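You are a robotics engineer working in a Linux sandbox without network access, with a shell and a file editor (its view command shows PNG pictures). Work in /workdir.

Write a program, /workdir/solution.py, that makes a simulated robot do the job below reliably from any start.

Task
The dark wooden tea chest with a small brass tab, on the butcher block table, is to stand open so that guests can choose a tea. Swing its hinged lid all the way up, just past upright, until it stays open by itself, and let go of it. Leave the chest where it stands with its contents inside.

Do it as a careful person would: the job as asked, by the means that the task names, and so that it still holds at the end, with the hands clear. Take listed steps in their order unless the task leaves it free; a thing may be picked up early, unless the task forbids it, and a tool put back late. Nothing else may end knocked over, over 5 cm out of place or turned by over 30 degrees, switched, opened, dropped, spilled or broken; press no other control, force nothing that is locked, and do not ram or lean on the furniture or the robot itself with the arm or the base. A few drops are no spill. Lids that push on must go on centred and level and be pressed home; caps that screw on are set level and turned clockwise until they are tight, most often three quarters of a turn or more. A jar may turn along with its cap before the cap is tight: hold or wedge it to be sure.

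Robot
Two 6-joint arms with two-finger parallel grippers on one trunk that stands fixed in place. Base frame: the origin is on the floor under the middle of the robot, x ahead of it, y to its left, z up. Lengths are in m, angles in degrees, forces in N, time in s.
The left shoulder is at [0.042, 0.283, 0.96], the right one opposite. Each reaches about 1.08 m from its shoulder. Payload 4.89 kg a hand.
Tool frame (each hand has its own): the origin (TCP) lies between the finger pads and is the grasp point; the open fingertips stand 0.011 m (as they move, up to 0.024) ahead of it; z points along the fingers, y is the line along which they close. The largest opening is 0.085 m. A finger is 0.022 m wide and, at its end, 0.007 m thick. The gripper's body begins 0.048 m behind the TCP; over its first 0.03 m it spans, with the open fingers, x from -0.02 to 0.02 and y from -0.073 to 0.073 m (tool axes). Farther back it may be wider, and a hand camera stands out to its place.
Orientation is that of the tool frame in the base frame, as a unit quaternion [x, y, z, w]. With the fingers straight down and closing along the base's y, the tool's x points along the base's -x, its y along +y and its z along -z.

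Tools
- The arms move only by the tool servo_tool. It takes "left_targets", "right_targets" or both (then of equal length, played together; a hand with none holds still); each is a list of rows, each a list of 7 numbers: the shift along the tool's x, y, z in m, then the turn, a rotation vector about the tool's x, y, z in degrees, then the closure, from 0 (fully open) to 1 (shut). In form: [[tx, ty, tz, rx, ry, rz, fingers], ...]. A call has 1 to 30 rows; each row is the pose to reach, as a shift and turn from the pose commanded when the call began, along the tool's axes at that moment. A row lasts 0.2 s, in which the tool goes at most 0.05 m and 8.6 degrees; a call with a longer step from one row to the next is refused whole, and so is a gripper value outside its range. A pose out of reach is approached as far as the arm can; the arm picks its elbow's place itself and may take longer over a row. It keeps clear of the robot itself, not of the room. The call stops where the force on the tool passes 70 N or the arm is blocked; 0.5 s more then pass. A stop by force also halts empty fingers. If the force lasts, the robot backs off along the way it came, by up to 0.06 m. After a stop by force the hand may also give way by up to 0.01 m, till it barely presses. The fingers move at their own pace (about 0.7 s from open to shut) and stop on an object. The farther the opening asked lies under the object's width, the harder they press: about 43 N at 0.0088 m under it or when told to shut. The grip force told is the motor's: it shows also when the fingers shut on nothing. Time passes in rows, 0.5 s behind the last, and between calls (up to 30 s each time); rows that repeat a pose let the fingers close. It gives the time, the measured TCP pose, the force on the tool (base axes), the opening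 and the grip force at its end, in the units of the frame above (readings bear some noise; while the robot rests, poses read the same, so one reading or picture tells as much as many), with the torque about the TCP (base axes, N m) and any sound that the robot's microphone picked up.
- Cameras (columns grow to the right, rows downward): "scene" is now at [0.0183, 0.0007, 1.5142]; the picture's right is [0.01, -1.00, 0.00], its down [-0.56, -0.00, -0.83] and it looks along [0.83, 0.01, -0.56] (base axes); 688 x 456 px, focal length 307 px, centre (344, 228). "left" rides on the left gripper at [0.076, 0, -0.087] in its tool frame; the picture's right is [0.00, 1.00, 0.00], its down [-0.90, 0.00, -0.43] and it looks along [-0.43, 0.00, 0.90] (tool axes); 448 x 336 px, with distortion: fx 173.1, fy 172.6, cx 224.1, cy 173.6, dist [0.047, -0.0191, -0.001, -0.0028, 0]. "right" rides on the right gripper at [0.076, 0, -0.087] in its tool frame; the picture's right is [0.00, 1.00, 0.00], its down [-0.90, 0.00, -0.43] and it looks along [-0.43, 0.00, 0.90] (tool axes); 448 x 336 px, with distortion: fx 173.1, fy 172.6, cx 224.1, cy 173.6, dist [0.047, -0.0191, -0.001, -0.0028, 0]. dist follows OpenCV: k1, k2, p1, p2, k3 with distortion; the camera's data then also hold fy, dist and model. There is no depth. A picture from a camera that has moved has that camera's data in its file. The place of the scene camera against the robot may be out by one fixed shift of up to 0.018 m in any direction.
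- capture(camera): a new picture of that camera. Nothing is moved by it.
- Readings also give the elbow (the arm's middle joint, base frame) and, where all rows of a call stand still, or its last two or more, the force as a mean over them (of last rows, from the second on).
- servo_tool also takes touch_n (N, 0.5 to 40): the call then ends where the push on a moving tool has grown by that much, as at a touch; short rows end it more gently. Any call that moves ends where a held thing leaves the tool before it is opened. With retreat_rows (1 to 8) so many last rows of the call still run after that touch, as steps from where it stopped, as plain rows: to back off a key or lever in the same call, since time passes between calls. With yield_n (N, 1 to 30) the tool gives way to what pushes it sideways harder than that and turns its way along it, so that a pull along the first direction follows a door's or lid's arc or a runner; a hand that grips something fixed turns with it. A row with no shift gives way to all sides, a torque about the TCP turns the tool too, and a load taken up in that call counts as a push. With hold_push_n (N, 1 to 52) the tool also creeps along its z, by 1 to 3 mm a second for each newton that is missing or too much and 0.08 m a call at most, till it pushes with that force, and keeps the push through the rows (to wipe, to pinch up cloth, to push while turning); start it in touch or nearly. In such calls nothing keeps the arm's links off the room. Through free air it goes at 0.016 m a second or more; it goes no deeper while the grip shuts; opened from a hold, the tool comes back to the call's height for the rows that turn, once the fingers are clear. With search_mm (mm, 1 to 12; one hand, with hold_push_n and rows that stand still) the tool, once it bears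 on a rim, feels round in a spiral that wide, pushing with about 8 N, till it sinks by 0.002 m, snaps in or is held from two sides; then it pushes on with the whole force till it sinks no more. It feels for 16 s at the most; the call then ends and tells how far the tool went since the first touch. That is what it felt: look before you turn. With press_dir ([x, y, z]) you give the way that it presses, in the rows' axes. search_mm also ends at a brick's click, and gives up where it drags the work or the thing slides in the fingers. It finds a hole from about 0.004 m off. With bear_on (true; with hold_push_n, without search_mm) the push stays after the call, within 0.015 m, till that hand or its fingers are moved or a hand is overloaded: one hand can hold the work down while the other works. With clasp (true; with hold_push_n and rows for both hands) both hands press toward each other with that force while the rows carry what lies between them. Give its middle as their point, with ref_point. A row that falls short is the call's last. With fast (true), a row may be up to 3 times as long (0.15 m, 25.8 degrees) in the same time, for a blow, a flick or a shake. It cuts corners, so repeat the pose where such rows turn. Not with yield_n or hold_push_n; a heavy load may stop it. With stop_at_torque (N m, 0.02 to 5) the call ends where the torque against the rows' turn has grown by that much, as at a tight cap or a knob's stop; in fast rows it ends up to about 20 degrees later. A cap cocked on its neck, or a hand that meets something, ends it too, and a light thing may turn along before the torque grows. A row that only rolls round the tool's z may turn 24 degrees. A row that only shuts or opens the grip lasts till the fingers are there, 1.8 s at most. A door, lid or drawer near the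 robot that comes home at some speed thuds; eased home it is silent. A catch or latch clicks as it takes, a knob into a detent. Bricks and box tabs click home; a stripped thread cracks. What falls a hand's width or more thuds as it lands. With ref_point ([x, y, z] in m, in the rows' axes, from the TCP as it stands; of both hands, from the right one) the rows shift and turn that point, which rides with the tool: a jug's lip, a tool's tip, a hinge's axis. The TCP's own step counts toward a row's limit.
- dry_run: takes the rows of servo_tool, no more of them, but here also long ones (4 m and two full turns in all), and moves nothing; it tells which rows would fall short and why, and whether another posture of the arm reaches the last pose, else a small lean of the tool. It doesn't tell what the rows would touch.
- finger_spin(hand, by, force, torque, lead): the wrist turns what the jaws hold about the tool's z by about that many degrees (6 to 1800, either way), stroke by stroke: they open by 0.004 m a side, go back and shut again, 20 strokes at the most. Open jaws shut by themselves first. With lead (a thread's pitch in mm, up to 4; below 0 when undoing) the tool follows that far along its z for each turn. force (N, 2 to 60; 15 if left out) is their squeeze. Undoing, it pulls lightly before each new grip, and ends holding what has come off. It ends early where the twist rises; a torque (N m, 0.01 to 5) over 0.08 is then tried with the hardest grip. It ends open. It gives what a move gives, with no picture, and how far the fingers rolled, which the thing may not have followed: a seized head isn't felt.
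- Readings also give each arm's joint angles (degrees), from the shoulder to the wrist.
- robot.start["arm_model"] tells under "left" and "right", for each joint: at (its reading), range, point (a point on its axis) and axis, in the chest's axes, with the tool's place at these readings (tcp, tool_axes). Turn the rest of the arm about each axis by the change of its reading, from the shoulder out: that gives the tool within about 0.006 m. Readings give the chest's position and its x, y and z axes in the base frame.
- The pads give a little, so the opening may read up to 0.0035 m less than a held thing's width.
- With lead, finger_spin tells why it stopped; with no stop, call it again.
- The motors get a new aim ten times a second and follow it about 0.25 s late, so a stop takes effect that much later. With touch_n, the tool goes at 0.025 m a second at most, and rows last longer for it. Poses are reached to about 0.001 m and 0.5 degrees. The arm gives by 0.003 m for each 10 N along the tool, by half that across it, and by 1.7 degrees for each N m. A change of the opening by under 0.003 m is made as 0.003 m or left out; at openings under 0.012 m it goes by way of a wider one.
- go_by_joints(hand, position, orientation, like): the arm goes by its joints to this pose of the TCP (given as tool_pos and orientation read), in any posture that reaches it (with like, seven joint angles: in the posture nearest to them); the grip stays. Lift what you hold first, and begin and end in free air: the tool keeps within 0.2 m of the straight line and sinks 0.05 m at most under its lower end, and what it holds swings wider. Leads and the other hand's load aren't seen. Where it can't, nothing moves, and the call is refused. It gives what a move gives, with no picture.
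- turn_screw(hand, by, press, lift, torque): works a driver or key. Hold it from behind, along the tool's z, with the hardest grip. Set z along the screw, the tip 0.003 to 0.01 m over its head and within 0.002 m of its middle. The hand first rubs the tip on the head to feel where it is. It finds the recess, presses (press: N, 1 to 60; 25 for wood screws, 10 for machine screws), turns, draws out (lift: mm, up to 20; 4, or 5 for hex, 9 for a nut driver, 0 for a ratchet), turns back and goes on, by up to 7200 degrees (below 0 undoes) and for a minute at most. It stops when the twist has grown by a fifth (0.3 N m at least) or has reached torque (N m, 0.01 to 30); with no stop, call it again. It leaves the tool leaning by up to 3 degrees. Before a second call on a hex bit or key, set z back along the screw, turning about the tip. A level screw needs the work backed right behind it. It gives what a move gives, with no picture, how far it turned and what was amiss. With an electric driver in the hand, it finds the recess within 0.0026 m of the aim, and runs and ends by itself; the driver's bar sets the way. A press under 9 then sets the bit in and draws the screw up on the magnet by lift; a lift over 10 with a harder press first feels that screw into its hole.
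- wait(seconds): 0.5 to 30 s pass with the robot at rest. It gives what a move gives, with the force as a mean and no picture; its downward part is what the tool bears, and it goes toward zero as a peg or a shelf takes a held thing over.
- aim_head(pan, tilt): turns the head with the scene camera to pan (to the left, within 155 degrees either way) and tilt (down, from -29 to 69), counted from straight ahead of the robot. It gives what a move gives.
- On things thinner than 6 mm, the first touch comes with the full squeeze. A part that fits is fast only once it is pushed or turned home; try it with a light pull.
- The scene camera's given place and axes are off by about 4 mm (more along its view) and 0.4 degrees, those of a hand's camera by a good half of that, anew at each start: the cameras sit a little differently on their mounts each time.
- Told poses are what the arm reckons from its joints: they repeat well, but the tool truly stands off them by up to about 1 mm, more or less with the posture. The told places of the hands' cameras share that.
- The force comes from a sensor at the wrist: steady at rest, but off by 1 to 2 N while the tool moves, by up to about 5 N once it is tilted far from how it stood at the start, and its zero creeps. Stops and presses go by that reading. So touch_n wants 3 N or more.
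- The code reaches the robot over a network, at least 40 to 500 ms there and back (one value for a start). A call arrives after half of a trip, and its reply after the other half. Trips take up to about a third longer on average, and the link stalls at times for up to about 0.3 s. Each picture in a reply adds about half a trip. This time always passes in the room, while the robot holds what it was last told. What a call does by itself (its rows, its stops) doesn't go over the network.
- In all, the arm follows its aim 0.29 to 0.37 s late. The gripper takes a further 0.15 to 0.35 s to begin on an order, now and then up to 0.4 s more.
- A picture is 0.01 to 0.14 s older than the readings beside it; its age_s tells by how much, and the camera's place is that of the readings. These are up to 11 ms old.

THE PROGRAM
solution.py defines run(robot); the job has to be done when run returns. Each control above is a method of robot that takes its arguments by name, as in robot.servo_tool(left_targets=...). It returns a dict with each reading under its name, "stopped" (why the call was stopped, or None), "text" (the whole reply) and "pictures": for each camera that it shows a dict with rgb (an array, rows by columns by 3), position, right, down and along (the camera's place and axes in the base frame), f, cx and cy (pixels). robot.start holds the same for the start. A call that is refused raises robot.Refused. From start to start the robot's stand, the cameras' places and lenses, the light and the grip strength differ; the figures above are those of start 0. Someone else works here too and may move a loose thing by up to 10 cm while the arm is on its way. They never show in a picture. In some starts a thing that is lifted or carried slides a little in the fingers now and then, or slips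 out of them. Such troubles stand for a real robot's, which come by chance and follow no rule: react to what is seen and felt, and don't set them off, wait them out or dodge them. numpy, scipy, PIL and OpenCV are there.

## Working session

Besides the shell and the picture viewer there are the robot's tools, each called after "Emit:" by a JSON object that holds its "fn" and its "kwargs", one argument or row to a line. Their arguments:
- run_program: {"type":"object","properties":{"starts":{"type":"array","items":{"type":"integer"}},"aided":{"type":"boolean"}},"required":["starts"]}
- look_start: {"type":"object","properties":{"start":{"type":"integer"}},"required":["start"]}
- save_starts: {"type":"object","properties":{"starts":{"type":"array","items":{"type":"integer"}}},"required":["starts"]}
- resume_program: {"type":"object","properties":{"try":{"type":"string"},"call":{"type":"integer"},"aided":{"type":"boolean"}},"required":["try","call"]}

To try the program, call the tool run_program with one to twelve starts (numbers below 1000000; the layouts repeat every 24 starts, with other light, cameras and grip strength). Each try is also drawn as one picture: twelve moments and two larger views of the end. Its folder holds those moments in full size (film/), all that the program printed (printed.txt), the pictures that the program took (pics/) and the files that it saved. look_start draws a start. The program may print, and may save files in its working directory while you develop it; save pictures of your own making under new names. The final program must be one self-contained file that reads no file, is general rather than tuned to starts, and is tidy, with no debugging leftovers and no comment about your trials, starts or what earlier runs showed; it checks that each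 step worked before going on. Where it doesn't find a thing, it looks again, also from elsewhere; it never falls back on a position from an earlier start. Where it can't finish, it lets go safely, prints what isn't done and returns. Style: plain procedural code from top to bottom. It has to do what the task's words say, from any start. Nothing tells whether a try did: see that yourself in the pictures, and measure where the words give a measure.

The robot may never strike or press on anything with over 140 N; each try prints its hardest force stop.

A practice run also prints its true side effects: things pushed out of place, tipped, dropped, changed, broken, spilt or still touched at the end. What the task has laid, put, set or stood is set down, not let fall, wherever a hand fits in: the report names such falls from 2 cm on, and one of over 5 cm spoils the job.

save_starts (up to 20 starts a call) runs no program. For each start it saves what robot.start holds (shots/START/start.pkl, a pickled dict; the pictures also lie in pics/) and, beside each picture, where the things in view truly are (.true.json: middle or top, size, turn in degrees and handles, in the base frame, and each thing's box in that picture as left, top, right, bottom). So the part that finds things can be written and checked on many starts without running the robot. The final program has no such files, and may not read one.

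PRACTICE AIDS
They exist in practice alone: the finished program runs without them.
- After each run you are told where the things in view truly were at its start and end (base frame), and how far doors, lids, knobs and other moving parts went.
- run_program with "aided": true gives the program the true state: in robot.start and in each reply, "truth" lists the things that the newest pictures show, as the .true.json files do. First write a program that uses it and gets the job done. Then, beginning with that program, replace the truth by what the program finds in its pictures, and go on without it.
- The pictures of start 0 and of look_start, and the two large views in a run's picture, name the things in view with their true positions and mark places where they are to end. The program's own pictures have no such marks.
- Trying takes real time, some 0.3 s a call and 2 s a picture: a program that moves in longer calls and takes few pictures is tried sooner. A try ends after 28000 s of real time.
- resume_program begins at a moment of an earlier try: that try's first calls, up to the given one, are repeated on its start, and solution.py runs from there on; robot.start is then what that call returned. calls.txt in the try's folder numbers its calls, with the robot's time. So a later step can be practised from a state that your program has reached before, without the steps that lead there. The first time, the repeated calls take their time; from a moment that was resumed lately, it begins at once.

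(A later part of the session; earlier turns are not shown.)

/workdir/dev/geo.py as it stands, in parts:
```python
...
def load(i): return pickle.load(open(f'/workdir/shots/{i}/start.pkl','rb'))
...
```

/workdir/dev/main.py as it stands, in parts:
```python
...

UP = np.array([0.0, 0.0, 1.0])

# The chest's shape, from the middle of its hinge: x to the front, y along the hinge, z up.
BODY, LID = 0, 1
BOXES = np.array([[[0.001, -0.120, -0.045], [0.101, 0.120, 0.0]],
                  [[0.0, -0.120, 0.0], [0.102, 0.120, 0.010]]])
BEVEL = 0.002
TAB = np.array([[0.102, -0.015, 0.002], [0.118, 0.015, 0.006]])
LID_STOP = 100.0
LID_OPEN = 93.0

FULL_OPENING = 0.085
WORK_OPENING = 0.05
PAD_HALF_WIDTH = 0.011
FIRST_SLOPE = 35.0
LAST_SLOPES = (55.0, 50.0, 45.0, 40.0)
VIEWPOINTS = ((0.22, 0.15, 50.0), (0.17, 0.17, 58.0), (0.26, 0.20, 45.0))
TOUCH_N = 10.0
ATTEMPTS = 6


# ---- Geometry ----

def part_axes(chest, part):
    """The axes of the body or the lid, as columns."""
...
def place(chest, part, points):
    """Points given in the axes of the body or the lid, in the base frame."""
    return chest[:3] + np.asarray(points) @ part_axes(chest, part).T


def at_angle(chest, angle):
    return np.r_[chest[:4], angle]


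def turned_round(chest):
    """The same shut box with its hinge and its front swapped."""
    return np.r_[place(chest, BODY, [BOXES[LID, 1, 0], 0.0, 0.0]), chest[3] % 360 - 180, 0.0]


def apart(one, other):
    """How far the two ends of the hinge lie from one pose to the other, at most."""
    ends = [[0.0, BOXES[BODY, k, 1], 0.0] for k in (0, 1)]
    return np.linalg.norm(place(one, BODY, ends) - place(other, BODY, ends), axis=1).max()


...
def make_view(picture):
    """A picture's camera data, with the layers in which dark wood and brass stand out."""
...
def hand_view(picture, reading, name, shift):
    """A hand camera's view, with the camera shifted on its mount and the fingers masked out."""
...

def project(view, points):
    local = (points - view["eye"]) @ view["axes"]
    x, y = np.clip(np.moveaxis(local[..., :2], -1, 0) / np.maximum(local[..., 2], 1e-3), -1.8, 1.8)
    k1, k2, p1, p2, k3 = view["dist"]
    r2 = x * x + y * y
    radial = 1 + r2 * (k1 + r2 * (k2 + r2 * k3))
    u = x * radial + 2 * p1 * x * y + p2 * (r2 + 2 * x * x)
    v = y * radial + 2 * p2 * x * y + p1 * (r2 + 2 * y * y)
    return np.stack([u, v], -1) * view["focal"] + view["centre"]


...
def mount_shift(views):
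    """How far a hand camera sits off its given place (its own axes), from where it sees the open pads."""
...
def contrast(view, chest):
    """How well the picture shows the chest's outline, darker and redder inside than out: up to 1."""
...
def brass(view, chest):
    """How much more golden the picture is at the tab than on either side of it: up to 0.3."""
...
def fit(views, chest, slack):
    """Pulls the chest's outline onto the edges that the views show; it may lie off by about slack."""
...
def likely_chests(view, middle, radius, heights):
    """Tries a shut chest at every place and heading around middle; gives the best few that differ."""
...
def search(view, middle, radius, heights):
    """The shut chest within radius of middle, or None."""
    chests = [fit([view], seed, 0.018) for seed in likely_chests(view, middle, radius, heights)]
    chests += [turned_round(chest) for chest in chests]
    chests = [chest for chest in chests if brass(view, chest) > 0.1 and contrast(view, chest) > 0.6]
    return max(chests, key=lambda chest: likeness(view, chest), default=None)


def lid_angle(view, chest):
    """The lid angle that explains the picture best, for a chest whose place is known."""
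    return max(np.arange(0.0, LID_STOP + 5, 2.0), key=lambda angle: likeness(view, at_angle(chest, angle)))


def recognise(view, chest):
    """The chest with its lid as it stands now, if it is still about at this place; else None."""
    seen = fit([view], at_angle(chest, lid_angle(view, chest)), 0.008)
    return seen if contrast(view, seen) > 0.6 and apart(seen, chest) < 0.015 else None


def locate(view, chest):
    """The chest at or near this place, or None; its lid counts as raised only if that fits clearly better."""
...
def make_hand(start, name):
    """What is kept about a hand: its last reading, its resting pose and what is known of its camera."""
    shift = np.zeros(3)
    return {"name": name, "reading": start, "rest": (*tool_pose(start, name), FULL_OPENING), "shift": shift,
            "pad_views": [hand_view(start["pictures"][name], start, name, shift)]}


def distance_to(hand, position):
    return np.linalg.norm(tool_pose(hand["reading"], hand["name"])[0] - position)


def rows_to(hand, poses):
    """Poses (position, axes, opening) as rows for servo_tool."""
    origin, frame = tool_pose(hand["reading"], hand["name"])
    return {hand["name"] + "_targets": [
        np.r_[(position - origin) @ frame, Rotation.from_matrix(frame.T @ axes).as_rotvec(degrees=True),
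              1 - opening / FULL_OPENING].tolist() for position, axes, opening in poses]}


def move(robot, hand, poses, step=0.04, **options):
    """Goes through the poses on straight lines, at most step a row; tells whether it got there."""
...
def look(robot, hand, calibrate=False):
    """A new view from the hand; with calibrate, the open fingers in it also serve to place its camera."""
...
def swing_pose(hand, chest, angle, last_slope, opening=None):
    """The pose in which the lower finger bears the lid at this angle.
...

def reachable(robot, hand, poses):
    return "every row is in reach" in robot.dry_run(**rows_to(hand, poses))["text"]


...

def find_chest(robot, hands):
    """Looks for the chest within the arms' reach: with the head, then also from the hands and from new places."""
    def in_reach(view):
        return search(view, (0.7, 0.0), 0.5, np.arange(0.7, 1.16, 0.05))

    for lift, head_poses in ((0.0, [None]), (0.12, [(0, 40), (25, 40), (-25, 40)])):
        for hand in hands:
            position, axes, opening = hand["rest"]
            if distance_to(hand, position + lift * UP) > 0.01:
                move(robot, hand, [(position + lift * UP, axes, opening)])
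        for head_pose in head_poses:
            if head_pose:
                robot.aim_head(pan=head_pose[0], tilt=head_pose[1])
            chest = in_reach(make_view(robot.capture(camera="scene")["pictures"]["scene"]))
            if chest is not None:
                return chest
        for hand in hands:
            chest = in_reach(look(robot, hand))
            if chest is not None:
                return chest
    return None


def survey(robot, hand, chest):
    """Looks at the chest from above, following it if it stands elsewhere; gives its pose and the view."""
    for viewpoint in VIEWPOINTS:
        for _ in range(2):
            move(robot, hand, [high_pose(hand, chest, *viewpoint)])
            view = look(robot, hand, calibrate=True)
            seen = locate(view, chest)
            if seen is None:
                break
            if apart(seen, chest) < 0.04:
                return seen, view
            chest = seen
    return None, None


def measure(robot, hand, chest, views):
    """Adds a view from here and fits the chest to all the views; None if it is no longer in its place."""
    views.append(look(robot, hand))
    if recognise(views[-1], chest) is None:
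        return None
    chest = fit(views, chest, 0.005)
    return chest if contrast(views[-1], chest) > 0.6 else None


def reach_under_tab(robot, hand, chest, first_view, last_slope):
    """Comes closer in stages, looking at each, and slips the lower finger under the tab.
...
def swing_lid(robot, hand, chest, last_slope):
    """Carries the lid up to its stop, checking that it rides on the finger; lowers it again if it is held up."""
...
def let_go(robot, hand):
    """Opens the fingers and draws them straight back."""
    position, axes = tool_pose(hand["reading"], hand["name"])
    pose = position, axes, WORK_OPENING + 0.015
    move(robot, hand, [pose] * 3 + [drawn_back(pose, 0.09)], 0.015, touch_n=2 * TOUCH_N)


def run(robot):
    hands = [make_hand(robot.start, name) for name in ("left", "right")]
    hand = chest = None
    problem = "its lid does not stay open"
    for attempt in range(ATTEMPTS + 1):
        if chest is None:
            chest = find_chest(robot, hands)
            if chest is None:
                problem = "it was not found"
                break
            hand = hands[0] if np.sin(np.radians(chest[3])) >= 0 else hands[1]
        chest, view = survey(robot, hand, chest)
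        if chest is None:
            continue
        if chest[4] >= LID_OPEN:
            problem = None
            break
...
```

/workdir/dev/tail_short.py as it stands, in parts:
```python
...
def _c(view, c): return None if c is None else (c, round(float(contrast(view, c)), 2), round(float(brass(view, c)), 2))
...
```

Emit:
{"fn": "run_program", "kwargs": {
  "starts": [9,22,207,258,274,214]
}}

```text
start 9: the program ran to its end; ended at 43 s after 48 calls; force stops 0; side effects: none; picture: runs/015_start9/film.png
truly, at the start (base frame, m): tea chest lid middle [0.792, -0.014, 0.959], turned to -0.0 degrees (shut 0.0, open 100.0); tea chest middle [0.792, -0.014, 0.931], turned -135.0 degrees; lid middle [0.856, 0.453, 1.037], turned -135.0 degrees
truly, at the end (base frame, m): tea chest lid middle [0.838, -0.06, 1.004], turned to 100.0 degrees (shut 0.0, open 100.0); black tea sachet middle [0.738, -0.07, 0.926], turned -133.0 degrees; mint sachet middle [0.793, -0.015, 0.926], turned -133.0 degrees; tea chest middle [0.793, -0.015, 0.931], turned -135.0 degrees; lid middle [0.856, 0.453, 1.037], turned -135.0 degrees
truly, parts that move: tea chest lid turns from 0 (shut) to 100 (open) degrees: -0 at the start, -0 to 100 on the way, 100 at the end
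survey (array([  0.828,  -0.049,   0.949, 135.071,   0.   ]), 0.87, 0.3)
REACH -25 [45.0, 55.0, 55.0, 55.0, 55.0, 55.0, 55.0, 45.0]
REACH 0 [55.0, 55.0, 55.0, 55.0, 55.0, 55.0, 55.0, 50.0]
REACH 25 [55.0, 55.0, 55.0, 55.0, 55.0, 55.0, 55.0, 50.0]
reach_under_tab [  0.829  -0.049   0.951 135.224   0.   ]
search None
survey (array([  0.83 ,  -0.05 ,   0.948, 135.387,  99.288]), 0.87, 0.12)
The tea chest stands open.

start 22: the program ran to its end; ended at 41 s after 42 calls; force stops 0; side effects: none; picture: runs/015_start22/film.png
truly, at the start (base frame, m): tea chest lid middle [0.756, 0.022, 0.959], turned to -0.0 degrees (shut 0.0, open 100.0); lid middle [0.82, 0.488, 1.037], turned -135.0 degrees
truly, at the end (base frame, m): tea chest lid middle [0.803, -0.025, 1.004], turned to 100.0 degrees (shut 0.0, open 100.0); lid middle [0.82, 0.488, 1.037], turned -135.0 degrees
truly, parts that move: tea chest lid turns from 0 (shut) to 100 (open) degrees: -0 at the start, -0 to 100 on the way, 100 at the end
survey (array([  0.794,  -0.014,   0.95 , 135.099,   0.   ]), 0.89, 0.3)
REACH -25 [55.0, 55.0, 55.0, 55.0, 55.0, 55.0, 55.0, 55.0]
REACH 0 [55.0, 55.0, 55.0, 55.0, 55.0, 55.0, 55.0, 55.0]
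REACH 25 [55.0, 55.0, 55.0, 55.0, 55.0, 55.0, 55.0, 55.0]
reach_under_tab [  0.794  -0.015   0.951 135.333   0.   ]
search None
survey (array([  0.795,  -0.015,   0.95 , 135.267,  99.227]), 0.88, 0.11)
The tea chest stands open.

start 207: the program ran to its end; ended at 38 s after 48 calls; force stops 0; side effects: none; picture: runs/015_start207/film.png
truly, at the start (base frame, m): tea chest lid middle [0.792, -0.014, 0.959], turned to -0.0 degrees (shut 0.0, open 100.0)
truly, at the end (base frame, m): tea chest lid middle [0.838, -0.06, 1.004], turned to 100.0 degrees (shut 0.0, open 100.0)
truly, parts that move: tea chest lid turns from 0 (shut) to 100 (open) degrees: -0 at the start, -0 to 100 on the way, 100 at the end
survey (array([  0.829,  -0.051,   0.949, 134.913,   0.   ]), 0.87, 0.3)
REACH -25 [45.0, 55.0, 55.0, 55.0, 55.0, 55.0, 55.0, 45.0]
REACH 0 [55.0, 55.0, 55.0, 55.0, 55.0, 55.0, 55.0, 50.0]
REACH 25 [55.0, 55.0, 55.0, 55.0, 55.0, 55.0, 55.0, 50.0]
reach_under_tab [  0.829  -0.051   0.951 135.132   0.   ]
search None
survey (array([  0.83 ,  -0.052,   0.95 , 135.202,  99.158]), 0.83, 0.14)
The tea chest stands open.

start 258: the program ran to its end; ended at 47 s after 52 calls; force stops 0; side effects: none; picture: runs/015_start258/film.png
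truly, at the start (base frame, m): tea chest lid middle [0.827, 0.022, 0.959], turned to -0.0 degrees (shut 0.0, open 100.0)
truly, at the end (base frame, m): tea chest lid middle [0.874, -0.025, 1.004], turned to 100.0 degrees (shut 0.0, open 100.0)
truly, parts that move: tea chest lid turns from 0 (shut) to 100 (open) degrees: -0 at the start, -0 to 100 on the way, 100 at the end
survey (array([  0.864,  -0.015,   0.949, 134.882,   0.   ]), 0.94, 0.3)
REACH -25 [40.0, 55.0, 55.0, 55.0, 55.0, 55.0, 55.0, 40.0]
REACH 0 [50.0, 55.0, 55.0, 55.0, 55.0, 55.0, 55.0, 50.0]
REACH 25 [50.0, 55.0, 55.0, 55.0, 55.0, 55.0, 55.0, 50.0]
reach_under_tab [  0.865  -0.016   0.95  134.895   0.   ]
search None
survey (array([  0.865,  -0.016,   0.949, 134.922,  99.821]), 0.89, 0.0)
The tea chest stands open.

start 274: the program ran to its end; ended at 44 s after 42 calls; force stops 0; side effects: none; picture: runs/015_start274/film.png
truly, at the start (base frame, m): tea chest lid middle [0.792, 0.057, 0.959], turned to -0.0 degrees (shut 0.0, open 100.0)
truly, at the end (base frame, m): tea chest lid middle [0.838, 0.011, 1.004], turned to 100.0 degrees (shut 0.0, open 100.0)
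truly, parts that move: tea chest lid turns from 0 (shut) to 100 (open) degrees: -0 at the start, -0 to 100 on the way, 100 at the end
survey (array([  0.83 ,   0.02 ,   0.949, 135.01 ,   0.   ]), 0.87, 0.3)
REACH -25 [55.0, 55.0, 55.0, 55.0, 55.0, 55.0, 55.0, 55.0]
REACH 0 [55.0, 55.0, 55.0, 55.0, 55.0, 55.0, 55.0, 55.0]
REACH 25 [55.0, 55.0, 55.0, 55.0, 55.0, 55.0, 55.0, 55.0]
reach_under_tab [  0.83    0.02    0.951 135.227   0.   ]
search None
survey (array([  0.831,   0.019,   0.948, 135.315,  99.499]), 0.83, 0.2)
The tea chest stands open.

start 214: the program ran to its end; ended at 53 s after 42 calls; force stops 0; side effects: none; picture: runs/015_start214/film.png
truly, at the start (base frame, m): tea chest lid middle [0.756, 0.022, 0.959], turned to -0.0 degrees (shut 0.0, open 100.0); lid middle [0.82, 0.488, 1.037], turned -135.0 degrees
truly, at the end (base frame, m): tea chest lid middle [0.803, -0.025, 1.004], turned to 100.0 degrees (shut 0.0, open 100.0); lid middle [0.82, 0.488, 1.037], turned -135.0 degrees
truly, parts that move: tea chest lid turns from 0 (shut) to 100 (open) degrees: -0 at the start, -0 to 100 on the way, 100 at the end
survey (array([  0.793,  -0.017,   0.95 , 134.82 ,   0.   ]), 0.89, 0.3)
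REACH -25 [55.0, 55.0, 55.0, 55.0, 55.0, 55.0, 55.0, 55.0]
REACH 0 [55.0, 55.0, 55.0, 55.0, 55.0, 55.0, 55.0, 55.0]
REACH 25 [55.0, 55.0, 55.0, 55.0, 55.0, 55.0, 55.0, 55.0]
reach_under_tab [  0.793  -0.017   0.951 134.886   0.   ]
search None
survey (array([  0.794,  -0.018,   0.95 , 134.769,  99.076]), 0.89, 0.04)
The tea chest stands open.
```

```bash
cd /workdir && sed -i 's/^LID_OPEN = 93.0/LID_OPEN = 95.0/' dev/main.py && cat > dev/tail_fb.py <<'EOF'
_run2 = run
NAMES = ["slope40", "slope45", "slope50", "noscene", "second", "view3", "held", "never"]
def run(robot):
    rng = np.random.default_rng(int(robot.start["pictures"]["scene"]["rgb"].sum()))
    what = NAMES[rng.integers(len(NAMES))]; G = globals(); n = []
    print("SCENARIO", what)
    if what.startswith("slope"): G["LAST_SLOPES"] = (float(what[5:]),)
    elif what in ("noscene", "second", "never"):
        f = search
        def g(view, middle, radius, heights):
            n.append(1)
            if what == "never" or (what == "noscene" and "tool" not in view) or (what == "second" and len(n) <= 4): return None
            r = f(view, middle, radius, heights)
            if radius > 0.3: print("wide", "tool" in view, _c(view, r))
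            return r
        G["search"] = g
    elif what == "view3":
        f = locate
        def g(view, chest):
            n.append(1); return f(view, chest) if len(n) % 3 == 0 else None
        G["locate"] = g
    elif what == "held":
        f = follow_arc
        def g(robot, hand, chest, ls, first, last, step):
            if not n and first < 50 < last: n.append(1); last = 50.
            return f(robot, hand, chest, ls, first, last, step)
        G["follow_arc"] = g
    _run2(robot)
EOF
(cat dev/main.py dev/tail_short.py dev/tail_fb.py) > solution.py && python -c "import solution" && python - <<'EOF'
import pickle,numpy as np,solution,collections
D=collections.defaultdict(list)
for i in range(213,280):
    d=pickle.load(open(f'/workdir/shots/{i}/start.pkl','rb'))
    D[solution.NAMES[np.random.default_rng(int(d["pictures"]["scene"]["rgb"].sum())).integers(8)]].append(i)
print(dict(D))
EOF
```

```text
{'second': [213, 218, 220, 227, 228, 241, 253, 270], 'slope50': [214, 219, 222, 230, 231, 238, 242, 243, 255, 265], 'noscene': [215, 232, 245, 247, 248, 249, 259, 260, 267], 'view3': [216, 236, 261, 275, 276, 278, 279], 'held': [217, 224, 226, 234, 235, 244, 252, 262, 266, 268, 273, 274], 'slope45': [221, 229, 251, 269, 271], 'slope40': [223, 225, 237, 246, 250, 254, 256, 263, 272], 'never': [233, 239, 240, 257, 258, 264, 277]}
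```

Emit:
{"fn": "run_program", "kwargs": {
  "starts": [218,220,219,215,232,236,235,244,251,223,225,233]
}}

```text
start 218: the program ran to its end; ended at 44 s after 26 calls; force stops 0; side effects: none; picture: runs/016_start218/film.png
truly, at the start (base frame, m): tea chest lid middle [0.756, 0.022, 0.959], turned to -0.0 degrees (shut 0.0, open 100.0); lid middle [0.82, 0.488, 1.037], turned -135.0 degrees; tea chest middle [0.757, 0.021, 0.931], turned -135.0 degrees
truly, at the end (base frame, m): tea chest lid middle [0.803, -0.025, 1.004], turned to 100.0 degrees (shut 0.0, open 100.0); lid middle [0.82, 0.488, 1.037], turned -135.0 degrees; mint sachet middle [0.757, 0.021, 0.926], turned -133.0 degrees; tea chest middle [0.757, 0.021, 0.931], turned -135.0 degrees
truly, parts that move: tea chest lid turns from 0 (shut) to 100 (open) degrees: -0 at the start, -0 to 100 on the way, 100 at the end
SCENARIO second
wide False (array([  0.787,  -0.019,   0.961, 134.505,   0.   ]), 0.97, 0.3)
survey (array([  0.794,  -0.014,   0.95 , 135.03 ,   0.   ]), 0.92, 0.3)
reach_under_tab [  0.794  -0.014   0.952 135.034   0.   ]
search None
survey (array([  0.796,  -0.015,   0.95 , 134.97 ,  99.728]), 0.86, 0.09)
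The tea chest stands open.

start 220: the program ran to its end; ended at 48 s after 26 calls; force stops 0; side effects: none; picture: runs/016_start220/film.png
truly, at the start (base frame, m): tea chest lid middle [0.792, 0.057, 0.959], turned to -0.0 degrees (shut 0.0, open 100.0)
truly, at the end (base frame, m): tea chest lid middle [0.838, 0.01, 1.004], turned to 100.0 degrees (shut 0.0, open 100.0)
truly, parts that move: tea chest lid turns from 0 (shut) to 100 (open) degrees: -0 at the start, -0 to 100 on the way, 100 at the end
SCENARIO second
wide False (array([  0.823,   0.012,   0.969, 134.43 ,   0.   ]), 0.99, 0.3)
survey (array([  0.828,   0.02 ,   0.951, 134.798,   0.   ]), 0.95, 0.3)
reach_under_tab [  0.828   0.02    0.952 134.89    0.   ]
search None
survey (array([  0.828,   0.019,   0.952, 135.009, 100.371]), 0.83, 0.02)
The tea chest stands open.

start 219: the program ran to its end; ended at 39 s after 18 calls; force stops 0; side effects: none; picture: runs/016_start219/film.png
truly, at the start (base frame, m): tea chest lid middle [0.792, -0.014, 0.959], turned to -0.0 degrees (shut 0.0, open 100.0)
truly, at the end (base frame, m): tea chest lid middle [0.838, -0.06, 1.004], turned to 100.0 degrees (shut 0.0, open 100.0); black tea sachet middle [0.737, -0.07, 0.926], turned -133.0 degrees
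truly, parts that move: tea chest lid turns from 0 (shut) to 100 (open) degrees: -0 at the start, -0 to 100 on the way, 100 at the end
SCENARIO slope50
survey (array([  0.829,  -0.051,   0.951, 134.912,   0.   ]), 0.95, 0.3)
reach_under_tab [  0.829  -0.051   0.953 134.965   0.   ]
search None
survey (array([  0.829,  -0.052,   0.952, 134.959,  99.767]), 0.86, 0.0)
The tea chest stands open.

start 215: the program ran to its end; ended at 55 s after 30 calls; force stops 0; side effects: none; picture: runs/016_start215/film.png
truly, at the start (base frame, m): tea chest lid middle [0.756, 0.022, 0.959], turned to -0.0 degrees (shut 0.0, open 100.0)
truly, at the end (base frame, m): tea chest lid middle [0.803, -0.025, 1.004], turned to 100.0 degrees (shut 0.0, open 100.0)
truly, parts that move: tea chest lid turns from 0 (shut) to 100 (open) degrees: -0 at the start, -0 to 100 on the way, 100 at the end
SCENARIO noscene
search None
wide True None
search None
wide True None
search None
wide True None
wide True (array([  0.8  ,  -0.015,   0.945, 134.403,   0.   ]), 0.93, 0.24)
survey (array([  0.795,  -0.016,   0.951, 134.994,   0.   ]), 0.92, 0.3)
reach_under_tab [  0.795  -0.016   0.953 135.038   0.   ]
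search None
survey (array([  0.795,  -0.017,   0.951, 134.985, 100.107]), 0.9, 0.08)
The tea chest stands open.

start 232: the program ran to its end; ended at 56 s after 29 calls; force stops 0; side effects: none; picture: runs/016_start232/film.png
truly, at the start (base frame, m): tea chest lid middle [0.792, 0.057, 0.959], turned to -0.0 degrees (shut 0.0, open 100.0)
truly, at the end (base frame, m): tea chest lid middle [0.838, 0.011, 1.004], turned to 100.0 degrees (shut 0.0, open 100.0)
truly, parts that move: tea chest lid turns from 0 (shut) to 100 (open) degrees: -0 at the start, -0 to 100 on the way, 100 at the end
SCENARIO noscene
search None
wide True None
search None
wide True None
wide True (array([  0.837,   0.022,   0.947, 135.158,   0.   ]), 0.98, 0.3)
survey (array([  0.831,   0.021,   0.951, 135.187,   0.   ]), 0.93, 0.3)
reach_under_tab [  0.831   0.021   0.953 135.157   0.   ]
search None
survey (array([  0.829,   0.019,   0.95 , 135.252,  99.882]), 0.87, 0.17)
The tea chest stands open.

start 236: the program ran to its end; ended at 46 s after 26 calls; force stops 0; side effects: none; picture: runs/016_start236/film.png
truly, at the start (base frame, m): tea chest lid middle [0.756, 0.022, 0.959], turned to -0.0 degrees (shut 0.0, open 100.0)
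truly, at the end (base frame, m): tea chest lid middle [0.803, -0.025, 1.004], turned to 100.0 degrees (shut 0.0, open 100.0); black tea sachet middle [0.702, -0.034, 0.926], turned -133.0 degrees
truly, parts that move: tea chest lid turns from 0 (shut) to 100 (open) degrees: -0 at the start, -0 to 100 on the way, 100 at the end
SCENARIO view3
survey (array([  0.795,  -0.016,   0.952, 135.074,   0.   ]), 0.96, 0.3)
reach_under_tab [  0.794  -0.016   0.953 135.066   0.   ]
search None
survey (array([  0.796,  -0.017,   0.952, 134.98 ,  99.808]), 0.92, 0.19)
The tea chest stands open.

start 235: the program ran to its end; ended at 75 s after 32 calls; force stops 0; side effects: none; picture: runs/016_start235/film.png
truly, at the start (base frame, m): tea chest lid middle [0.756, 0.022, 0.959], turned to -0.0 degrees (shut 0.0, open 100.0); lid middle [0.82, 0.488, 1.037], turned -135.0 degrees; screw-top jar middle [0.82, 0.488, 0.975], turned -135.0 degrees
truly, at the end (base frame, m): tea chest lid middle [0.804, -0.025, 1.004], turned to 100.0 degrees (shut 0.0, open 100.0); lid middle [0.82, 0.488, 1.037], turned -135.0 degrees; screw-top jar middle [0.82, 0.488, 0.975], turned -135.0 degrees
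truly, parts that move: tea chest lid turns from 0 (shut) to 100 (open) degrees: -0 at the start, -0 to 100 on the way, 100 at the end
SCENARIO held
survey (array([  0.794,  -0.015,   0.951, 135.082,   0.   ]), 0.92, 0.3)
reach_under_tab [  0.794  -0.015   0.952 135.137   0.   ]
follow_arc (50.0, np.float64(9.0), np.float64(9.0))
follow_arc (np.float64(9.0), np.float64(-3.0), np.float64(-3.0))
survey (array([  0.794,  -0.015,   0.951, 135.103,   0.   ]), 0.93, 0.3)
reach_under_tab [  0.794  -0.016   0.952 135.148   0.   ]
search None
survey (array([  0.795,  -0.016,   0.951, 135.074,  99.67 ]), 0.87, 0.16)
The tea chest stands open.

start 244: the program ran to its end; ended at 72 s after 32 calls; force stops 0; side effects: none; picture: runs/016_start244/film.png
truly, at the start (base frame, m): tea chest lid middle [0.792, 0.057, 0.959], turned to -0.0 degrees (shut 0.0, open 100.0)
truly, at the end (base frame, m): tea chest lid middle [0.839, 0.01, 1.004], turned to 100.0 degrees (shut 0.0, open 100.0); black tea sachet middle [0.738, 0.0, 0.926], turned -133.0 degrees
truly, parts that move: tea chest lid turns from 0 (shut) to 100 (open) degrees: -0 at the start, -0 to 100 on the way, 100 at the end
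SCENARIO held
survey (array([  0.829,   0.019,   0.951, 134.932,   0.   ]), 0.94, 0.3)
reach_under_tab [  0.829   0.019   0.952 135.073   0.   ]
follow_arc (50.0, np.float64(9.0), np.float64(9.0))
follow_arc (np.float64(9.0), np.float64(-3.0), np.float64(-3.0))
survey (array([  0.83 ,   0.019,   0.951, 134.906,   0.   ]), 0.94, 0.3)
reach_under_tab [  0.83    0.019   0.952 134.942   0.   ]
search None
survey (array([  0.831,   0.018,   0.951, 134.908,  97.973]), 0.91, 0.07)
The tea chest stands open.

start 251: the program ran to its end; ended at 39 s after 18 calls; force stops 0; side effects: none; picture: runs/016_start251/film.png
truly, at the start (base frame, m): tea chest lid middle [0.756, 0.022, 0.959], turned to -0.0 degrees (shut 0.0, open 100.0)
truly, at the end (base frame, m): tea chest lid middle [0.803, -0.025, 1.004], turned to 100.0 degrees (shut 0.0, open 100.0); black tea sachet middle [0.702, -0.034, 0.926], turned -134.0 degrees
truly, parts that move: tea chest lid turns from 0 (shut) to 100 (open) degrees: -0 at the start, -0 to 100 on the way, 100 at the end
SCENARIO slope45
survey (array([  0.793,  -0.015,   0.95 , 134.943,   0.   ]), 0.96, 0.3)
reach_under_tab [  0.794  -0.015   0.952 134.966   0.   ]
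search None
survey (array([  0.794,  -0.016,   0.951, 134.714,  99.614]), 0.86, 0.07)
The tea chest stands open.

start 223: the program ran to its end; ended at 42 s after 18 calls; force stops 0; side effects: none; picture: runs/016_start223/film.png
truly, at the start (base frame, m): tea chest lid middle [0.792, 0.057, 0.959], turned to -0.0 degrees (shut 0.0, open 100.0); tea chest middle [0.792, 0.057, 0.931], turned -135.0 degrees
truly, at the end (base frame, m): tea chest lid middle [0.838, 0.011, 1.004], turned to 100.0 degrees (shut 0.0, open 100.0); black tea sachet middle [0.737, 0.001, 0.926], turned -133.0 degrees; mint sachet middle [0.792, 0.057, 0.926], turned -133.0 degrees; tea chest middle [0.792, 0.057, 0.931], turned -135.0 degrees; chamomile sachet middle [0.847, 0.112, 0.926], turned -135.0 degrees
truly, parts that move: tea chest lid turns from 0 (shut) to 100 (open) degrees: -0 at the start, -0 to 100 on the way, 100 at the end
SCENARIO slope40
survey (array([  0.828,   0.019,   0.95 , 134.937,   0.   ]), 0.92, 0.3)
reach_under_tab [  0.829   0.019   0.952 134.889   0.   ]
search None
survey (array([  0.828,   0.019,   0.95 , 135.085, 100.109]), 0.92, 0.06)
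The tea chest stands open.

start 225: the program ran to its end; ended at 37 s after 18 calls; force stops 0; side effects: none; picture: runs/016_start225/film.png
truly, at the start (base frame, m): tea chest lid middle [0.792, -0.014, 0.959], turned to -0.0 degrees (shut 0.0, open 100.0)
truly, at the end (base frame, m): tea chest lid middle [0.838, -0.06, 1.004], turned to 100.0 degrees (shut 0.0, open 100.0)
truly, parts that move: tea chest lid turns from 0 (shut) to 100 (open) degrees: -0 at the start, -0 to 100 on the way, 100 at the end
SCENARIO slope40
survey (array([  0.83 ,  -0.05 ,   0.952, 135.04 ,   0.   ]), 0.91, 0.3)
reach_under_tab [  0.83   -0.05    0.954 135.028   0.   ]
search None
survey (array([  0.83 ,  -0.051,   0.951, 135.026,  99.022]), 0.85, 0.13)
The tea chest stands open.

start 233: the program ran to its end; ended at 10 s after 13 calls; force stops 0; side effects: tea chest lid was not taken as far as it goes; picture: runs/016_start233/film.png
truly, at the start (base frame, m): tea chest lid middle [0.756, 0.022, 0.959], turned to -0.0 degrees (shut 0.0, open 100.0); lid middle [0.82, 0.488, 1.037], turned -135.0 degrees; screw-top jar middle [0.82, 0.488, 0.975], turned -135.0 degrees
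truly, at the end (base frame, m): tea chest lid middle [0.756, 0.022, 0.959], turned to -0.0 degrees (shut 0.0, open 100.0); lid middle [0.82, 0.488, 1.037], turned -135.0 degrees
truly, parts that move: tea chest lid turns from 0 (shut) to 100 (open) degrees: -0 at the start, -0 to -0 on the way, -0 at the end
SCENARIO never
Not done: the tea chest is not open; it was not found.
```

```bash
cd /workdir && python - <<'EOF'
s=open('dev/main.py').read()

a=s.index('UP = np.array'); b=s.index('# ---- Geometry ----')
s=s[:a]+'''UP = np.array([0.0, 0.0, 1.0])

# The chest's shape, from the middle of its hinge: x to the front, y along the hinge, z up.
BODY, LID = 0, 1
BOXES = np.array([[[0.001, -0.120, -0.045], [0.101, 0.120, 0.0]],
                  [[0.0, -0.120, 0.0], [0.102, 0.120, 0.010]]])
BEVEL = 0.002
TAB = np.array([[0.102, -0.015, 0.002], [0.118, 0.015, 0.006]])
LID_STOP = 100.0
LID_OPEN = 95.0  # from here on the lid leans back by its own weight

FULL_OPENING = 0.085
WORK_OPENING = 0.05
PAD_HALF_WIDTH = 0.011
FIRST_SLOPE = 35.0  # how steeply the fingers point down as they go under the tab
LAST_SLOPES = (55.0, 50.0, 45.0, 40.0)  # the same with the lid up; a flatter hand reaches farther
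VIEWPOINTS = ((0.22, 0.15, 50.0), (0.17, 0.17, 58.0), (0.26, 0.20, 45.0))  # before the hinge, above it, slope
MIN_CONTRAST = 0.6
MIN_BRASS = 0.1
TOUCH_N = 10.0
ATTEMPTS = 6


'''+s[b:]
s=s.replace('''if brass(view, chest) > 0.1 and contrast(view, chest) > 0.6]''','''if brass(view, chest) > MIN_BRASS and contrast(view, chest) > MIN_CONTRAST]''')
s=s.replace('''if contrast(view, seen) > 0.6 and''','''if contrast(view, seen) > MIN_CONTRAST and''')
s=s.replace('''if contrast(views[-1], chest) > 0.6 else''','''if contrast(views[-1], chest) > MIN_CONTRAST else''')
s=s.replace('''def project(view, points):
''','''def project(view, points):
    """Where points of the base frame lie in the picture."""
''')
s=s.replace('''def reachable(robot, hand, poses):
    return "every row is in reach" in robot.dry_run(**rows_to(hand, poses))["text"]
''','''def slope_in_reach(robot, hand, chest):
    """The steepest last slope with which the arm reaches the whole arc, or None."""
    for slope in LAST_SLOPES:
        arc = [swing_pose(hand, chest, angle, slope) for angle in (0.0, LID_STOP / 2, LID_STOP + 3.0)]
        if "every row is in reach" in robot.dry_run(**rows_to(hand, arc))["text"]:
            return slope
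    return None
''')
a=s.index('def find_chest('); b=s.index('def survey(')
s=s[:a]+'''def find_chest(robot, hands):
    """Looks for the chest within the arms' reach: with the head, then also from the hands and from new places."""
    workspace = (0.7, 0.0), 0.5, np.arange(0.7, 1.16, 0.05)
    for lift, head_poses in ((0.0, [None]), (0.12, [(0, 40), (25, 40), (-25, 40)])):
        for hand in hands:
            position, axes, opening = hand["rest"]
            if distance_to(hand, position + lift * UP) > 0.01:
                move(robot, hand, [(position + lift * UP, axes, opening)])
        for head_pose in head_poses:
            if head_pose:
                robot.aim_head(pan=head_pose[0], tilt=head_pose[1])
            chest = search(make_view(robot.capture(camera="scene")["pictures"]["scene"]), *workspace)
            if chest is not None:
                return chest
        for hand in hands:
            chest = search(look(robot, hand), *workspace)
            if chest is not None:
                return chest
    return None


'''+s[b:]
a=s.index('def run(robot):')
s=s[:a]+'''def open_chest(robot, hands):
    """Swings the lid up until it is seen to stand open by itself; gives what is amiss, or None."""
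    chest = None
    for attempts_left in range(ATTEMPTS, -1, -1):
        if chest is None:
            chest = find_chest(robot, hands)
            if chest is None:
                return "the chest was not found"
            hand = hands[0] if np.sin(np.radians(chest[3])) >= 0 else hands[1]  # on the side that its front faces
        chest, view = survey(robot, hand, chest)
        if chest is None:
            continue
        if chest[4] >= LID_OPEN:
            return None
        if not attempts_left:
            return f"its lid stands at only {chest[4]:.0f} degrees"
        last_slope = slope_in_reach(robot, hand, chest)
        if last_slope is None:
            return "its lid is out of reach"
        measured = reach_under_tab(robot, hand, chest, view, last_slope)
        if measured is not None:
            chest = measured
            swing_lid(robot, hand, chest, last_slope)
        let_go(robot, hand)
    return "the chest could not be made out from close by"


def run(robot):
    hands = [make_hand(robot.start, name) for name in ("left", "right")]
    problem = open_chest(robot, hands)
    for hand in hands:
        if distance_to(hand, hand["rest"][0]) > 0.01:
            move(robot, hand, [hand["rest"]])
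    print(f"Not done: the tea chest was not seen to stand open; {problem}." if problem else "The tea chest stands open.")
'''
open('dev/main.py','w').write(s)
EOF
awk 'length>120{print FILENAME": "FNR": "length}' dev/main.py; python -m pyflakes dev/main.py 2>&1 | head; sed -n '/^def lid_angle/,$p' dev/main.py
```

```text
dev/main.py: 559: 121
python3.13: No module named pyflakes
def lid_angle(view, chest):
    """The lid angle that explains the picture best, for a chest whose place is known."""
    return max(np.arange(0.0, LID_STOP + 5, 2.0), key=lambda angle: likeness(view, at_angle(chest, angle)))


def recognise(view, chest):
    """The chest with its lid as it stands now, if it is still about at this place; else None."""
    seen = fit([view], at_angle(chest, lid_angle(view, chest)), 0.008)
    return seen if contrast(view, seen) > MIN_CONTRAST and apart(seen, chest) < 0.015 else None


def locate(view, chest):
    """The chest at or near this place, or None; its lid counts as raised only if that fits clearly better."""
    middle = place(chest, BODY, BOXES[BODY].mean(0))
    shut = search(view, middle, 0.18, chest[2] + np.array([-0.025, 0.0, 0.025]))
    seen = recognise(view, chest)
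    if shut is None or (seen is not None and contrast(view, seen) > contrast(view, shut) + 0.1):
        return seen
    return shut


# ---- The hand ----

def tool_pose(reading, name):
    return np.array(reading[name + "_tool_pos"]), Rotation.from_quat(reading[name + "_orientation"]).as_matrix()


def make_hand(start, name):
    """What is kept about a hand: its last reading, its resting pose and what is known of its camera."""
    shift = np.zeros(3)
    return {"name": name, "reading": start, "rest": (*tool_pose(start, name), FULL_OPENING), "shift": shift,
            "pad_views": [hand_view(start["pictures"][name], start, name, shift)]}


def distance_to(hand, position):
    return np.linalg.norm(tool_pose(hand["reading"], hand["name"])[0] - position)


def rows_to(hand, poses):
    """Poses (position, axes, opening) as rows for servo_tool."""
    origin, frame = tool_pose(hand["reading"], hand["name"])
    return {hand["name"] + "_targets": [
        np.r_[(position - origin) @ frame, Rotation.from_matrix(frame.T @ axes).as_rotvec(degrees=True),
              1 - opening / FULL_OPENING].tolist() for position, axes, opening in poses]}


def move(robot, hand, poses, step=0.04, **options):
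    """Goes through the poses on straight lines, at most step a row; tells whether it got there."""
    here, frame = tool_pose(hand["reading"], hand["name"])
    path = []
    for position, axes, opening in poses:
        turn = Rotation.from_matrix(frame.T @ axes).as_rotvec()
        count = int(max(np.linalg.norm(position - here) / step, np.degrees(np.linalg.norm(turn)) / 7.0)) + 1
        path += [(here + share * (position - here), frame @ Rotation.from_rotvec(share * turn).as_matrix(), opening)
                 for share in np.arange(1, count + 1) / count]
        here, frame = position, axes
    for first in range(0, len(path), 30):
        part = path[first:first + 30]
        try:
            hand["reading"] = robot.servo_tool(**rows_to(hand, part), **options)
        except robot.Refused:
            return False
        if hand["reading"]["stopped"] or distance_to(hand, part[-1][0]) > 0.005:
            return False
    return True


def look(robot, hand, calibrate=False):
    """A new view from the hand; with calibrate, the open fingers in it also serve to place its camera."""
    name = hand["name"]
    picture = robot.capture(camera=name)["pictures"][name]
    if calibrate and len(hand["pad_views"]) < 3:
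        hand["pad_views"].append(hand_view(picture, hand["reading"], name, np.zeros(3)))
        hand["shift"] = mount_shift(hand["pad_views"])
    return hand_view(picture, hand["reading"], name, hand["shift"])


def finger_pose(hand, chest, tip, slope, opening):
    """The pose with the lower fingertip at tip, pointing at the chest's front and down by slope."""
    front, side, _ = part_axes(chest, BODY).T
    cos, sin = np.cos(np.radians(slope)), np.sin(np.radians(slope))
    ahead, below = -cos * front - sin * UP, sin * front - cos * UP
    camera_side = side if hand["name"] == "left" else -side
    position = tip - below * opening / 2 - ahead * fingertip_lead(opening)
    return position, np.column_stack([camera_side, np.cross(ahead, camera_side), ahead]), opening


def high_pose(hand, chest, front, height, slope):
    """Above the chest, clear of its lid at any angle, with all of it in the camera's view."""
    position, axes, opening = finger_pose(hand, chest, place(chest, BODY, [front, 0.0, height]), slope, FULL_OPENING)
    return position - 0.03 * axes[:, 0], axes, opening


def low_pose(hand, chest):
    """Before the tab, and still higher than the shut lid."""
    return finger_pose(hand, chest, place(chest, BODY, [0.19, 0.0, 0.035]), 45.0, FULL_OPENING)


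def swing_pose(hand, chest, angle, last_slope, opening=None):
    """The pose in which the lower finger bears the lid at this angle.

    The finger first lifts the tab, then slides in under the lid. Near the top the fingers close so far
    that the upper one overlaps the tab from behind, with a little play.
    """
    overlap, play = 0.010, 0.006
    lean = np.radians(LID_STOP - last_slope)
    last_opening = (TAB[1, 2] + play + overlap * np.tan(lean)) / np.cos(lean)
    last_radius = TAB[1, 0] - overlap - last_opening * np.sin(lean)
    slope = np.interp(angle, [0, 25, LID_STOP], [FIRST_SLOPE, min(45.0, last_slope), last_slope])
    radius = np.interp(angle, [14, 25, LID_STOP], [TAB[1, 0] - 0.009, 0.09, last_radius])
    sag = min(0.0, TAB[0, 2] - (TAB[1, 0] - radius) * np.tan(np.radians(slope - angle)))
    tip = place(at_angle(chest, angle), LID, [radius, 0.0, sag])
    return finger_pose(hand, chest, tip, slope, opening or np.interp(angle, [50, 70], [WORK_OPENING, last_opening]))


def drawn_back(pose, distance):
    position, axes, opening = pose
    return position - distance * axes[:, 2], axes, opening


def entry_pose(hand, chest, last_slope, gap):
    """With the lower finger a little under the tab, but drawn back by gap."""
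    return drawn_back(swing_pose(hand, chest, chest[4] - 6.0, last_slope, WORK_OPENING), gap)


def slope_in_reach(robot, hand, chest):
    """The steepest last slope with which the arm reaches the whole arc, or None."""
    for slope in LAST_SLOPES:
        arc = [swing_pose(hand, chest, angle, slope) for angle in (0.0, LID_STOP / 2, LID_STOP + 3.0)]
        if "every row is in reach" in robot.dry_run(**rows_to(hand, arc))["text"]:
            return slope
    return None


# ---- The steps of the job ----

def find_chest(robot, hands):
    """Looks for the chest within the arms' reach: with the head, then also from the hands and from new places."""
    workspace = (0.7, 0.0), 0.5, np.arange(0.7, 1.16, 0.05)
    for lift, head_poses in ((0.0, [None]), (0.12, [(0, 40), (25, 40), (-25, 40)])):
        for hand in hands:
            position, axes, opening = hand["rest"]
            if distance_to(hand, position + lift * UP) > 0.01:
                move(robot, hand, [(position + lift * UP, axes, opening)])
        for head_pose in head_poses:
            if head_pose:
                robot.aim_head(pan=head_pose[0], tilt=head_pose[1])
            chest = search(make_view(robot.capture(camera="scene")["pictures"]["scene"]), *workspace)
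            if chest is not None:
                return chest
        for hand in hands:
            chest = search(look(robot, hand), *workspace)
            if chest is not None:
                return chest
    return None


def survey(robot, hand, chest):
    """Looks at the chest from above, following it if it stands elsewhere; gives its pose and the view."""
    for viewpoint in VIEWPOINTS:
        for _ in range(2):
            move(robot, hand, [high_pose(hand, chest, *viewpoint)])
            view = look(robot, hand, calibrate=True)
            seen = locate(view, chest)
            if seen is None:
                break
            if apart(seen, chest) < 0.04:
                return seen, view
            chest = seen
    return None, None


def measure(robot, hand, chest, views):
    """Adds a view from here and fits the chest to all the views; None if it is no longer in its place."""
    views.append(look(robot, hand))
    if recognise(views[-1], chest) is None:
        return None
    chest = fit(views, chest, 0.005)
    return chest if contrast(views[-1], chest) > MIN_CONTRAST else None


def reach_under_tab(robot, hand, chest, first_view, last_slope):
    """Comes closer in stages, looking at each, and slips the lower finger under the tab.

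    Gives the chest's refined pose, or None if it has moved or the hand met something.
    """
    views = [first_view]
    if not move(robot, hand, [low_pose(hand, chest)], 0.03):
        return None
    chest = measure(robot, hand, chest, views)
    if chest is None or not move(robot, hand, [entry_pose(hand, chest, last_slope, 0.035)], 0.01, touch_n=TOUCH_N):
        return None
    chest = measure(robot, hand, chest, views)
    if chest is None:
        return None
    way_in = [entry_pose(hand, chest, last_slope, gap) for gap in (0.025, 0.0)]
    return chest if move(robot, hand, way_in, 0.005, touch_n=TOUCH_N) else None


def follow_arc(robot, hand, chest, last_slope, first, last, step):
    """Moves the finger along the lid's arc from one angle to another; gives the angle that it got to."""
    angles = np.linspace(first, last, int(abs(last - first) / 3) + 2)
    poses = [swing_pose(hand, chest, angle, last_slope) for angle in angles]
    if move(robot, hand, poses, step, touch_n=TOUCH_N):
        return last
    return angles[np.argmin([distance_to(hand, position) for position, _, _ in poses])]


def swing_lid(robot, hand, chest, last_slope):
    """Carries the lid up to its stop, checking that it rides on the finger; lowers it again if it is held up."""
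    angle = chest[4]
    for goal, step in ((30.0, 0.007), (75.0, 0.007), (LID_STOP - 1.0, 0.003)):
        if angle >= goal:
            continue
        angle = follow_arc(robot, hand, chest, last_slope, angle, goal, step)
        if angle >= LID_OPEN:
            return
        if angle < goal:
            angle = follow_arc(robot, hand, chest, last_slope, angle, min(angle, chest[4] + 9.0), 0.007)
            follow_arc(robot, hand, chest, last_slope, angle, chest[4] - 3.0, 0.001)
            return
        if lid_angle(look(robot, hand), chest) < angle - 12:
            return


def let_go(robot, hand):
    """Opens the fingers and draws them straight back."""
    position, axes = tool_pose(hand["reading"], hand["name"])
    pose = position, axes, WORK_OPENING + 0.015
    move(robot, hand, [pose] * 3 + [drawn_back(pose, 0.09)], 0.015, touch_n=2 * TOUCH_N)


def open_chest(robot, hands):
    """Swings the lid up until it is seen to stand open by itself; gives what is amiss, or None."""
    chest = None
    for attempts_left in range(ATTEMPTS, -1, -1):
        if chest is None:
            chest = find_chest(robot, hands)
            if chest is None:
                return "the chest was not found"
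            hand = hands[0] if np.sin(np.radians(chest[3])) >= 0 else hands[1]  # on the side that its front faces
        chest, view = survey(robot, hand, chest)
        if chest is None:
            continue
        if chest[4] >= LID_OPEN:
            return None
        if not attempts_left:
            return f"its lid stands at only {chest[4]:.0f} degrees"
        last_slope = slope_in_reach(robot, hand, chest)
        if last_slope is None:
            return "its lid is out of reach"
        measured = reach_under_tab(robot, hand, chest, view, last_slope)
        if measured is not None:
            chest = measured
            swing_lid(robot, hand, chest, last_slope)
        let_go(robot, hand)
    return "the chest could not be made out from close by"


def run(robot):
    hands = [make_hand(robot.start, name) for name in ("left", "right")]
    problem = open_chest(robot, hands)
    for hand in hands:
        if distance_to(hand, hand["rest"][0]) > 0.01:
            move(robot, hand, [hand["rest"]])
    print(f"Not done: the tea chest was not seen to stand open; {problem}." if problem else "The tea chest stands open.")
```

```bash
cd /workdir && cat > dev/t7.py <<'EOF'
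import os; os.environ['OMP_NUM_THREADS']='1'; os.environ['OPENBLAS_NUM_THREADS']='1'
import sys,glob,pickle; sys.path.insert(0,'/workdir/dev')
from main import *
np.set_printoptions(precision=3,suppress=True,linewidth=170)
for f in sorted(glob.glob('/workdir/runs/01[56]_*/log.pkl')):
    L=[l for l in pickle.load(open(f,'rb')) if l[2]=='left']
    if len(L)<7: continue
    s=mount_shift([hand_view(*l,np.zeros(3)) for l in (L[0],L[-1])])
    v=hand_view(*L[-1],s)
    p=np.array(L[-1][1]['left_tool_pos'])
    cs=[fit([v],c,0.018) for c in likely_chests(v,(0.79,0.02),0.18,0.952+np.array([-.025,0,.025]))]
    cs+=[turned_round(c) for c in cs]
    print(f.split('/')[-2],sorted([(round(float(contrast(v,c)),2),round(float(brass(v,c)),2)) for c in cs],reverse=True)[:4])
EOF
python dev/t7.py
```

```text
015_start207 [(0.86, 0.0), (0.85, 0.0), (0.61, 0.0), (0.6, 0.0)]
015_start214 [(0.87, 0.0), (0.86, 0.0), (0.73, 0.09), (0.73, 0.0)]
015_start22 [(0.86, 0.0), (0.85, 0.0), (0.74, 0.0), (0.72, 0.09)]
015_start258 [(0.82, 0.0), (0.81, 0.0), (0.65, 0.0), (0.64, 0.0)]
015_start274 [(0.89, 0.0), (0.88, 0.0), (0.64, 0.0), (0.63, 0.04)]
015_start9 [(0.85, 0.0), (0.84, 0.0), (0.63, 0.0), (0.63, 0.0)]
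016_start215 [(0.83, 0.0), (0.83, 0.0), (0.78, 0.0), (0.77, 0.07)]
016_start218 [(0.86, 0.0), (0.85, 0.0), (0.62, 0.0), (0.61, 0.09)]
016_start219 [(0.84, 0.0), (0.83, 0.0), (0.67, 0.0), (0.66, 0.0)]
016_start220 [(0.82, 0.0), (0.81, 0.0), (0.66, 0.0), (0.65, 0.0)]
016_start223 [(0.85, 0.0), (0.84, 0.0), (0.77, 0.0), (0.76, 0.02)]
016_start225 [(0.85, 0.0), (0.84, 0.0), (0.67, 0.06), (0.67, 0.0)]
016_start232 [(0.84, 0.0), (0.83, 0.0), (0.68, 0.07), (0.68, 0.0)]
016_start235 [(0.81, 0.0), (0.81, 0.0), (0.68, 0.1), (0.68, 0.0)]
016_start236 [(0.82, 0.0), (0.8, 0.0), (0.57, 0.0), (0.56, 0.0)]
016_start244 [(0.83, 0.0), (0.82, 0.0), (0.64, 0.04), (0.64, 0.0)]
016_start251 [(0.71, 0.0), (0.7, 0.0), (0.66, 0.0), (0.65, 0.0)]
```

```bash
cd /workdir && python - <<'EOF'
s=open('dev/main.py').read()
a=s.index('def locate('); b=s.index('# ---- The hand ----')
s=s[:a]+'''def locate(view, chest):
    """The chest with its lid well raised at this place, or else shut at or near it; None if it is not seen."""
    seen = recognise(view, chest)
    if seen is not None and seen[4] > LID_STOP / 2:
        return seen
    middle = place(chest, BODY, BOXES[BODY].mean(0))
    shut = search(view, middle, 0.18, chest[2] + np.array([-0.025, 0.0, 0.025]))
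    return seen if shut is None else shut


'''+s[b:]
s=s.replace('MIN_BRASS = 0.1\n','MIN_BRASS = 0.15\n')
s=s.replace('''f"Not done: the tea chest was not seen to stand open; {problem}."''','''f"Not done: opening the tea chest; {problem}."''')
s=s.replace('"the chest was not found"','"it was not found"').replace('"the chest could not be made out from close by"','"it could not be made out from close by"')
open('dev/main.py','w').write(s)
EOF
cat > dev/t8.py <<'EOF'
import os; os.environ['OMP_NUM_THREADS']='1'; os.environ['OPENBLAS_NUM_THREADS']='1'
import sys,glob,pickle; sys.path.insert(0,'/workdir/dev')
from main import *
from multiprocessing import Pool
np.set_printoptions(precision=3,suppress=True,linewidth=170)
def one(f):
    rng=np.random.default_rng(0)
    L=[l for l in pickle.load(open(f,'rb')) if l[2]=='left']
    if len(L)!=7: return None
    s=mount_shift([hand_view(*l,np.zeros(3)) for l in L[:2]])
    V=[hand_view(*l,s) for l in L]
    c=search(V[1],(0.8,0.02),0.18,0.954+np.array([-.025,0,.025])); c=fit(V[1:4],c,0.005)
    worst=(0,0); bad=0
    for k in range(150):
        sc=rng.choice([0.01,0.02,0.05])
        g=c+np.r_[rng.normal(0,sc,2),rng.normal(0,0.008),rng.normal(0,sc*150),0]
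        r=fit([V[1]],at_angle(g,lid_angle(V[1],g)),0.008)
        if r[4]>50 and apart(r,g)<0.015: worst=max(worst,(round(float(contrast(V[1],r)),2),round(float(r[4]))))
    op=[]
    for k in range(20):
        g=c+np.r_[rng.normal(0,0.002,2),0,rng.normal(0,0.5),0]
        r=recognise(V[-1],g); op.append((-1,0) if r is None else (r[4],contrast(V[-1],r)))
    op=np.array(op)
    return f.split('/')[-2],'best false open',worst,'open angle',op[:,0].min().round(1),op[:,0].max().round(1),'contrast',op[:,1].min().round(2)
if __name__=='__main__':
    with Pool(2) as P:
        for r in P.map(one,sorted(glob.glob('/workdir/runs/01[56]_*/log.pkl'))):
            if r: print(*r)
EOF
python dev/t8.py
```

```text
015_start207 best false open (0.47, 51) open angle 99.0 100.2 contrast 0.83
015_start214 best false open (0.45, 56) open angle 98.7 99.7 contrast 0.89
015_start22 best false open (0.46, 58) open angle 99.1 100.2 contrast 0.88
015_start258 best false open (0.51, 92) open angle 99.5 100.4 contrast 0.89
015_start274 best false open (0.48, 52) open angle 98.9 100.0 contrast 0.83
015_start9 best false open (0.46, 54) open angle 97.9 99.6 contrast 0.87
016_start219 best false open (0.48, 57) open angle 99.4 100.5 contrast 0.86
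016_start223 best false open (0.46, 53) open angle 99.5 100.6 contrast 0.92
016_start225 best false open (0.46, 52) open angle 98.4 99.4 contrast 0.85
016_start251 best false open (0.47, 51) open angle 99.1 100.3 contrast 0.86
```

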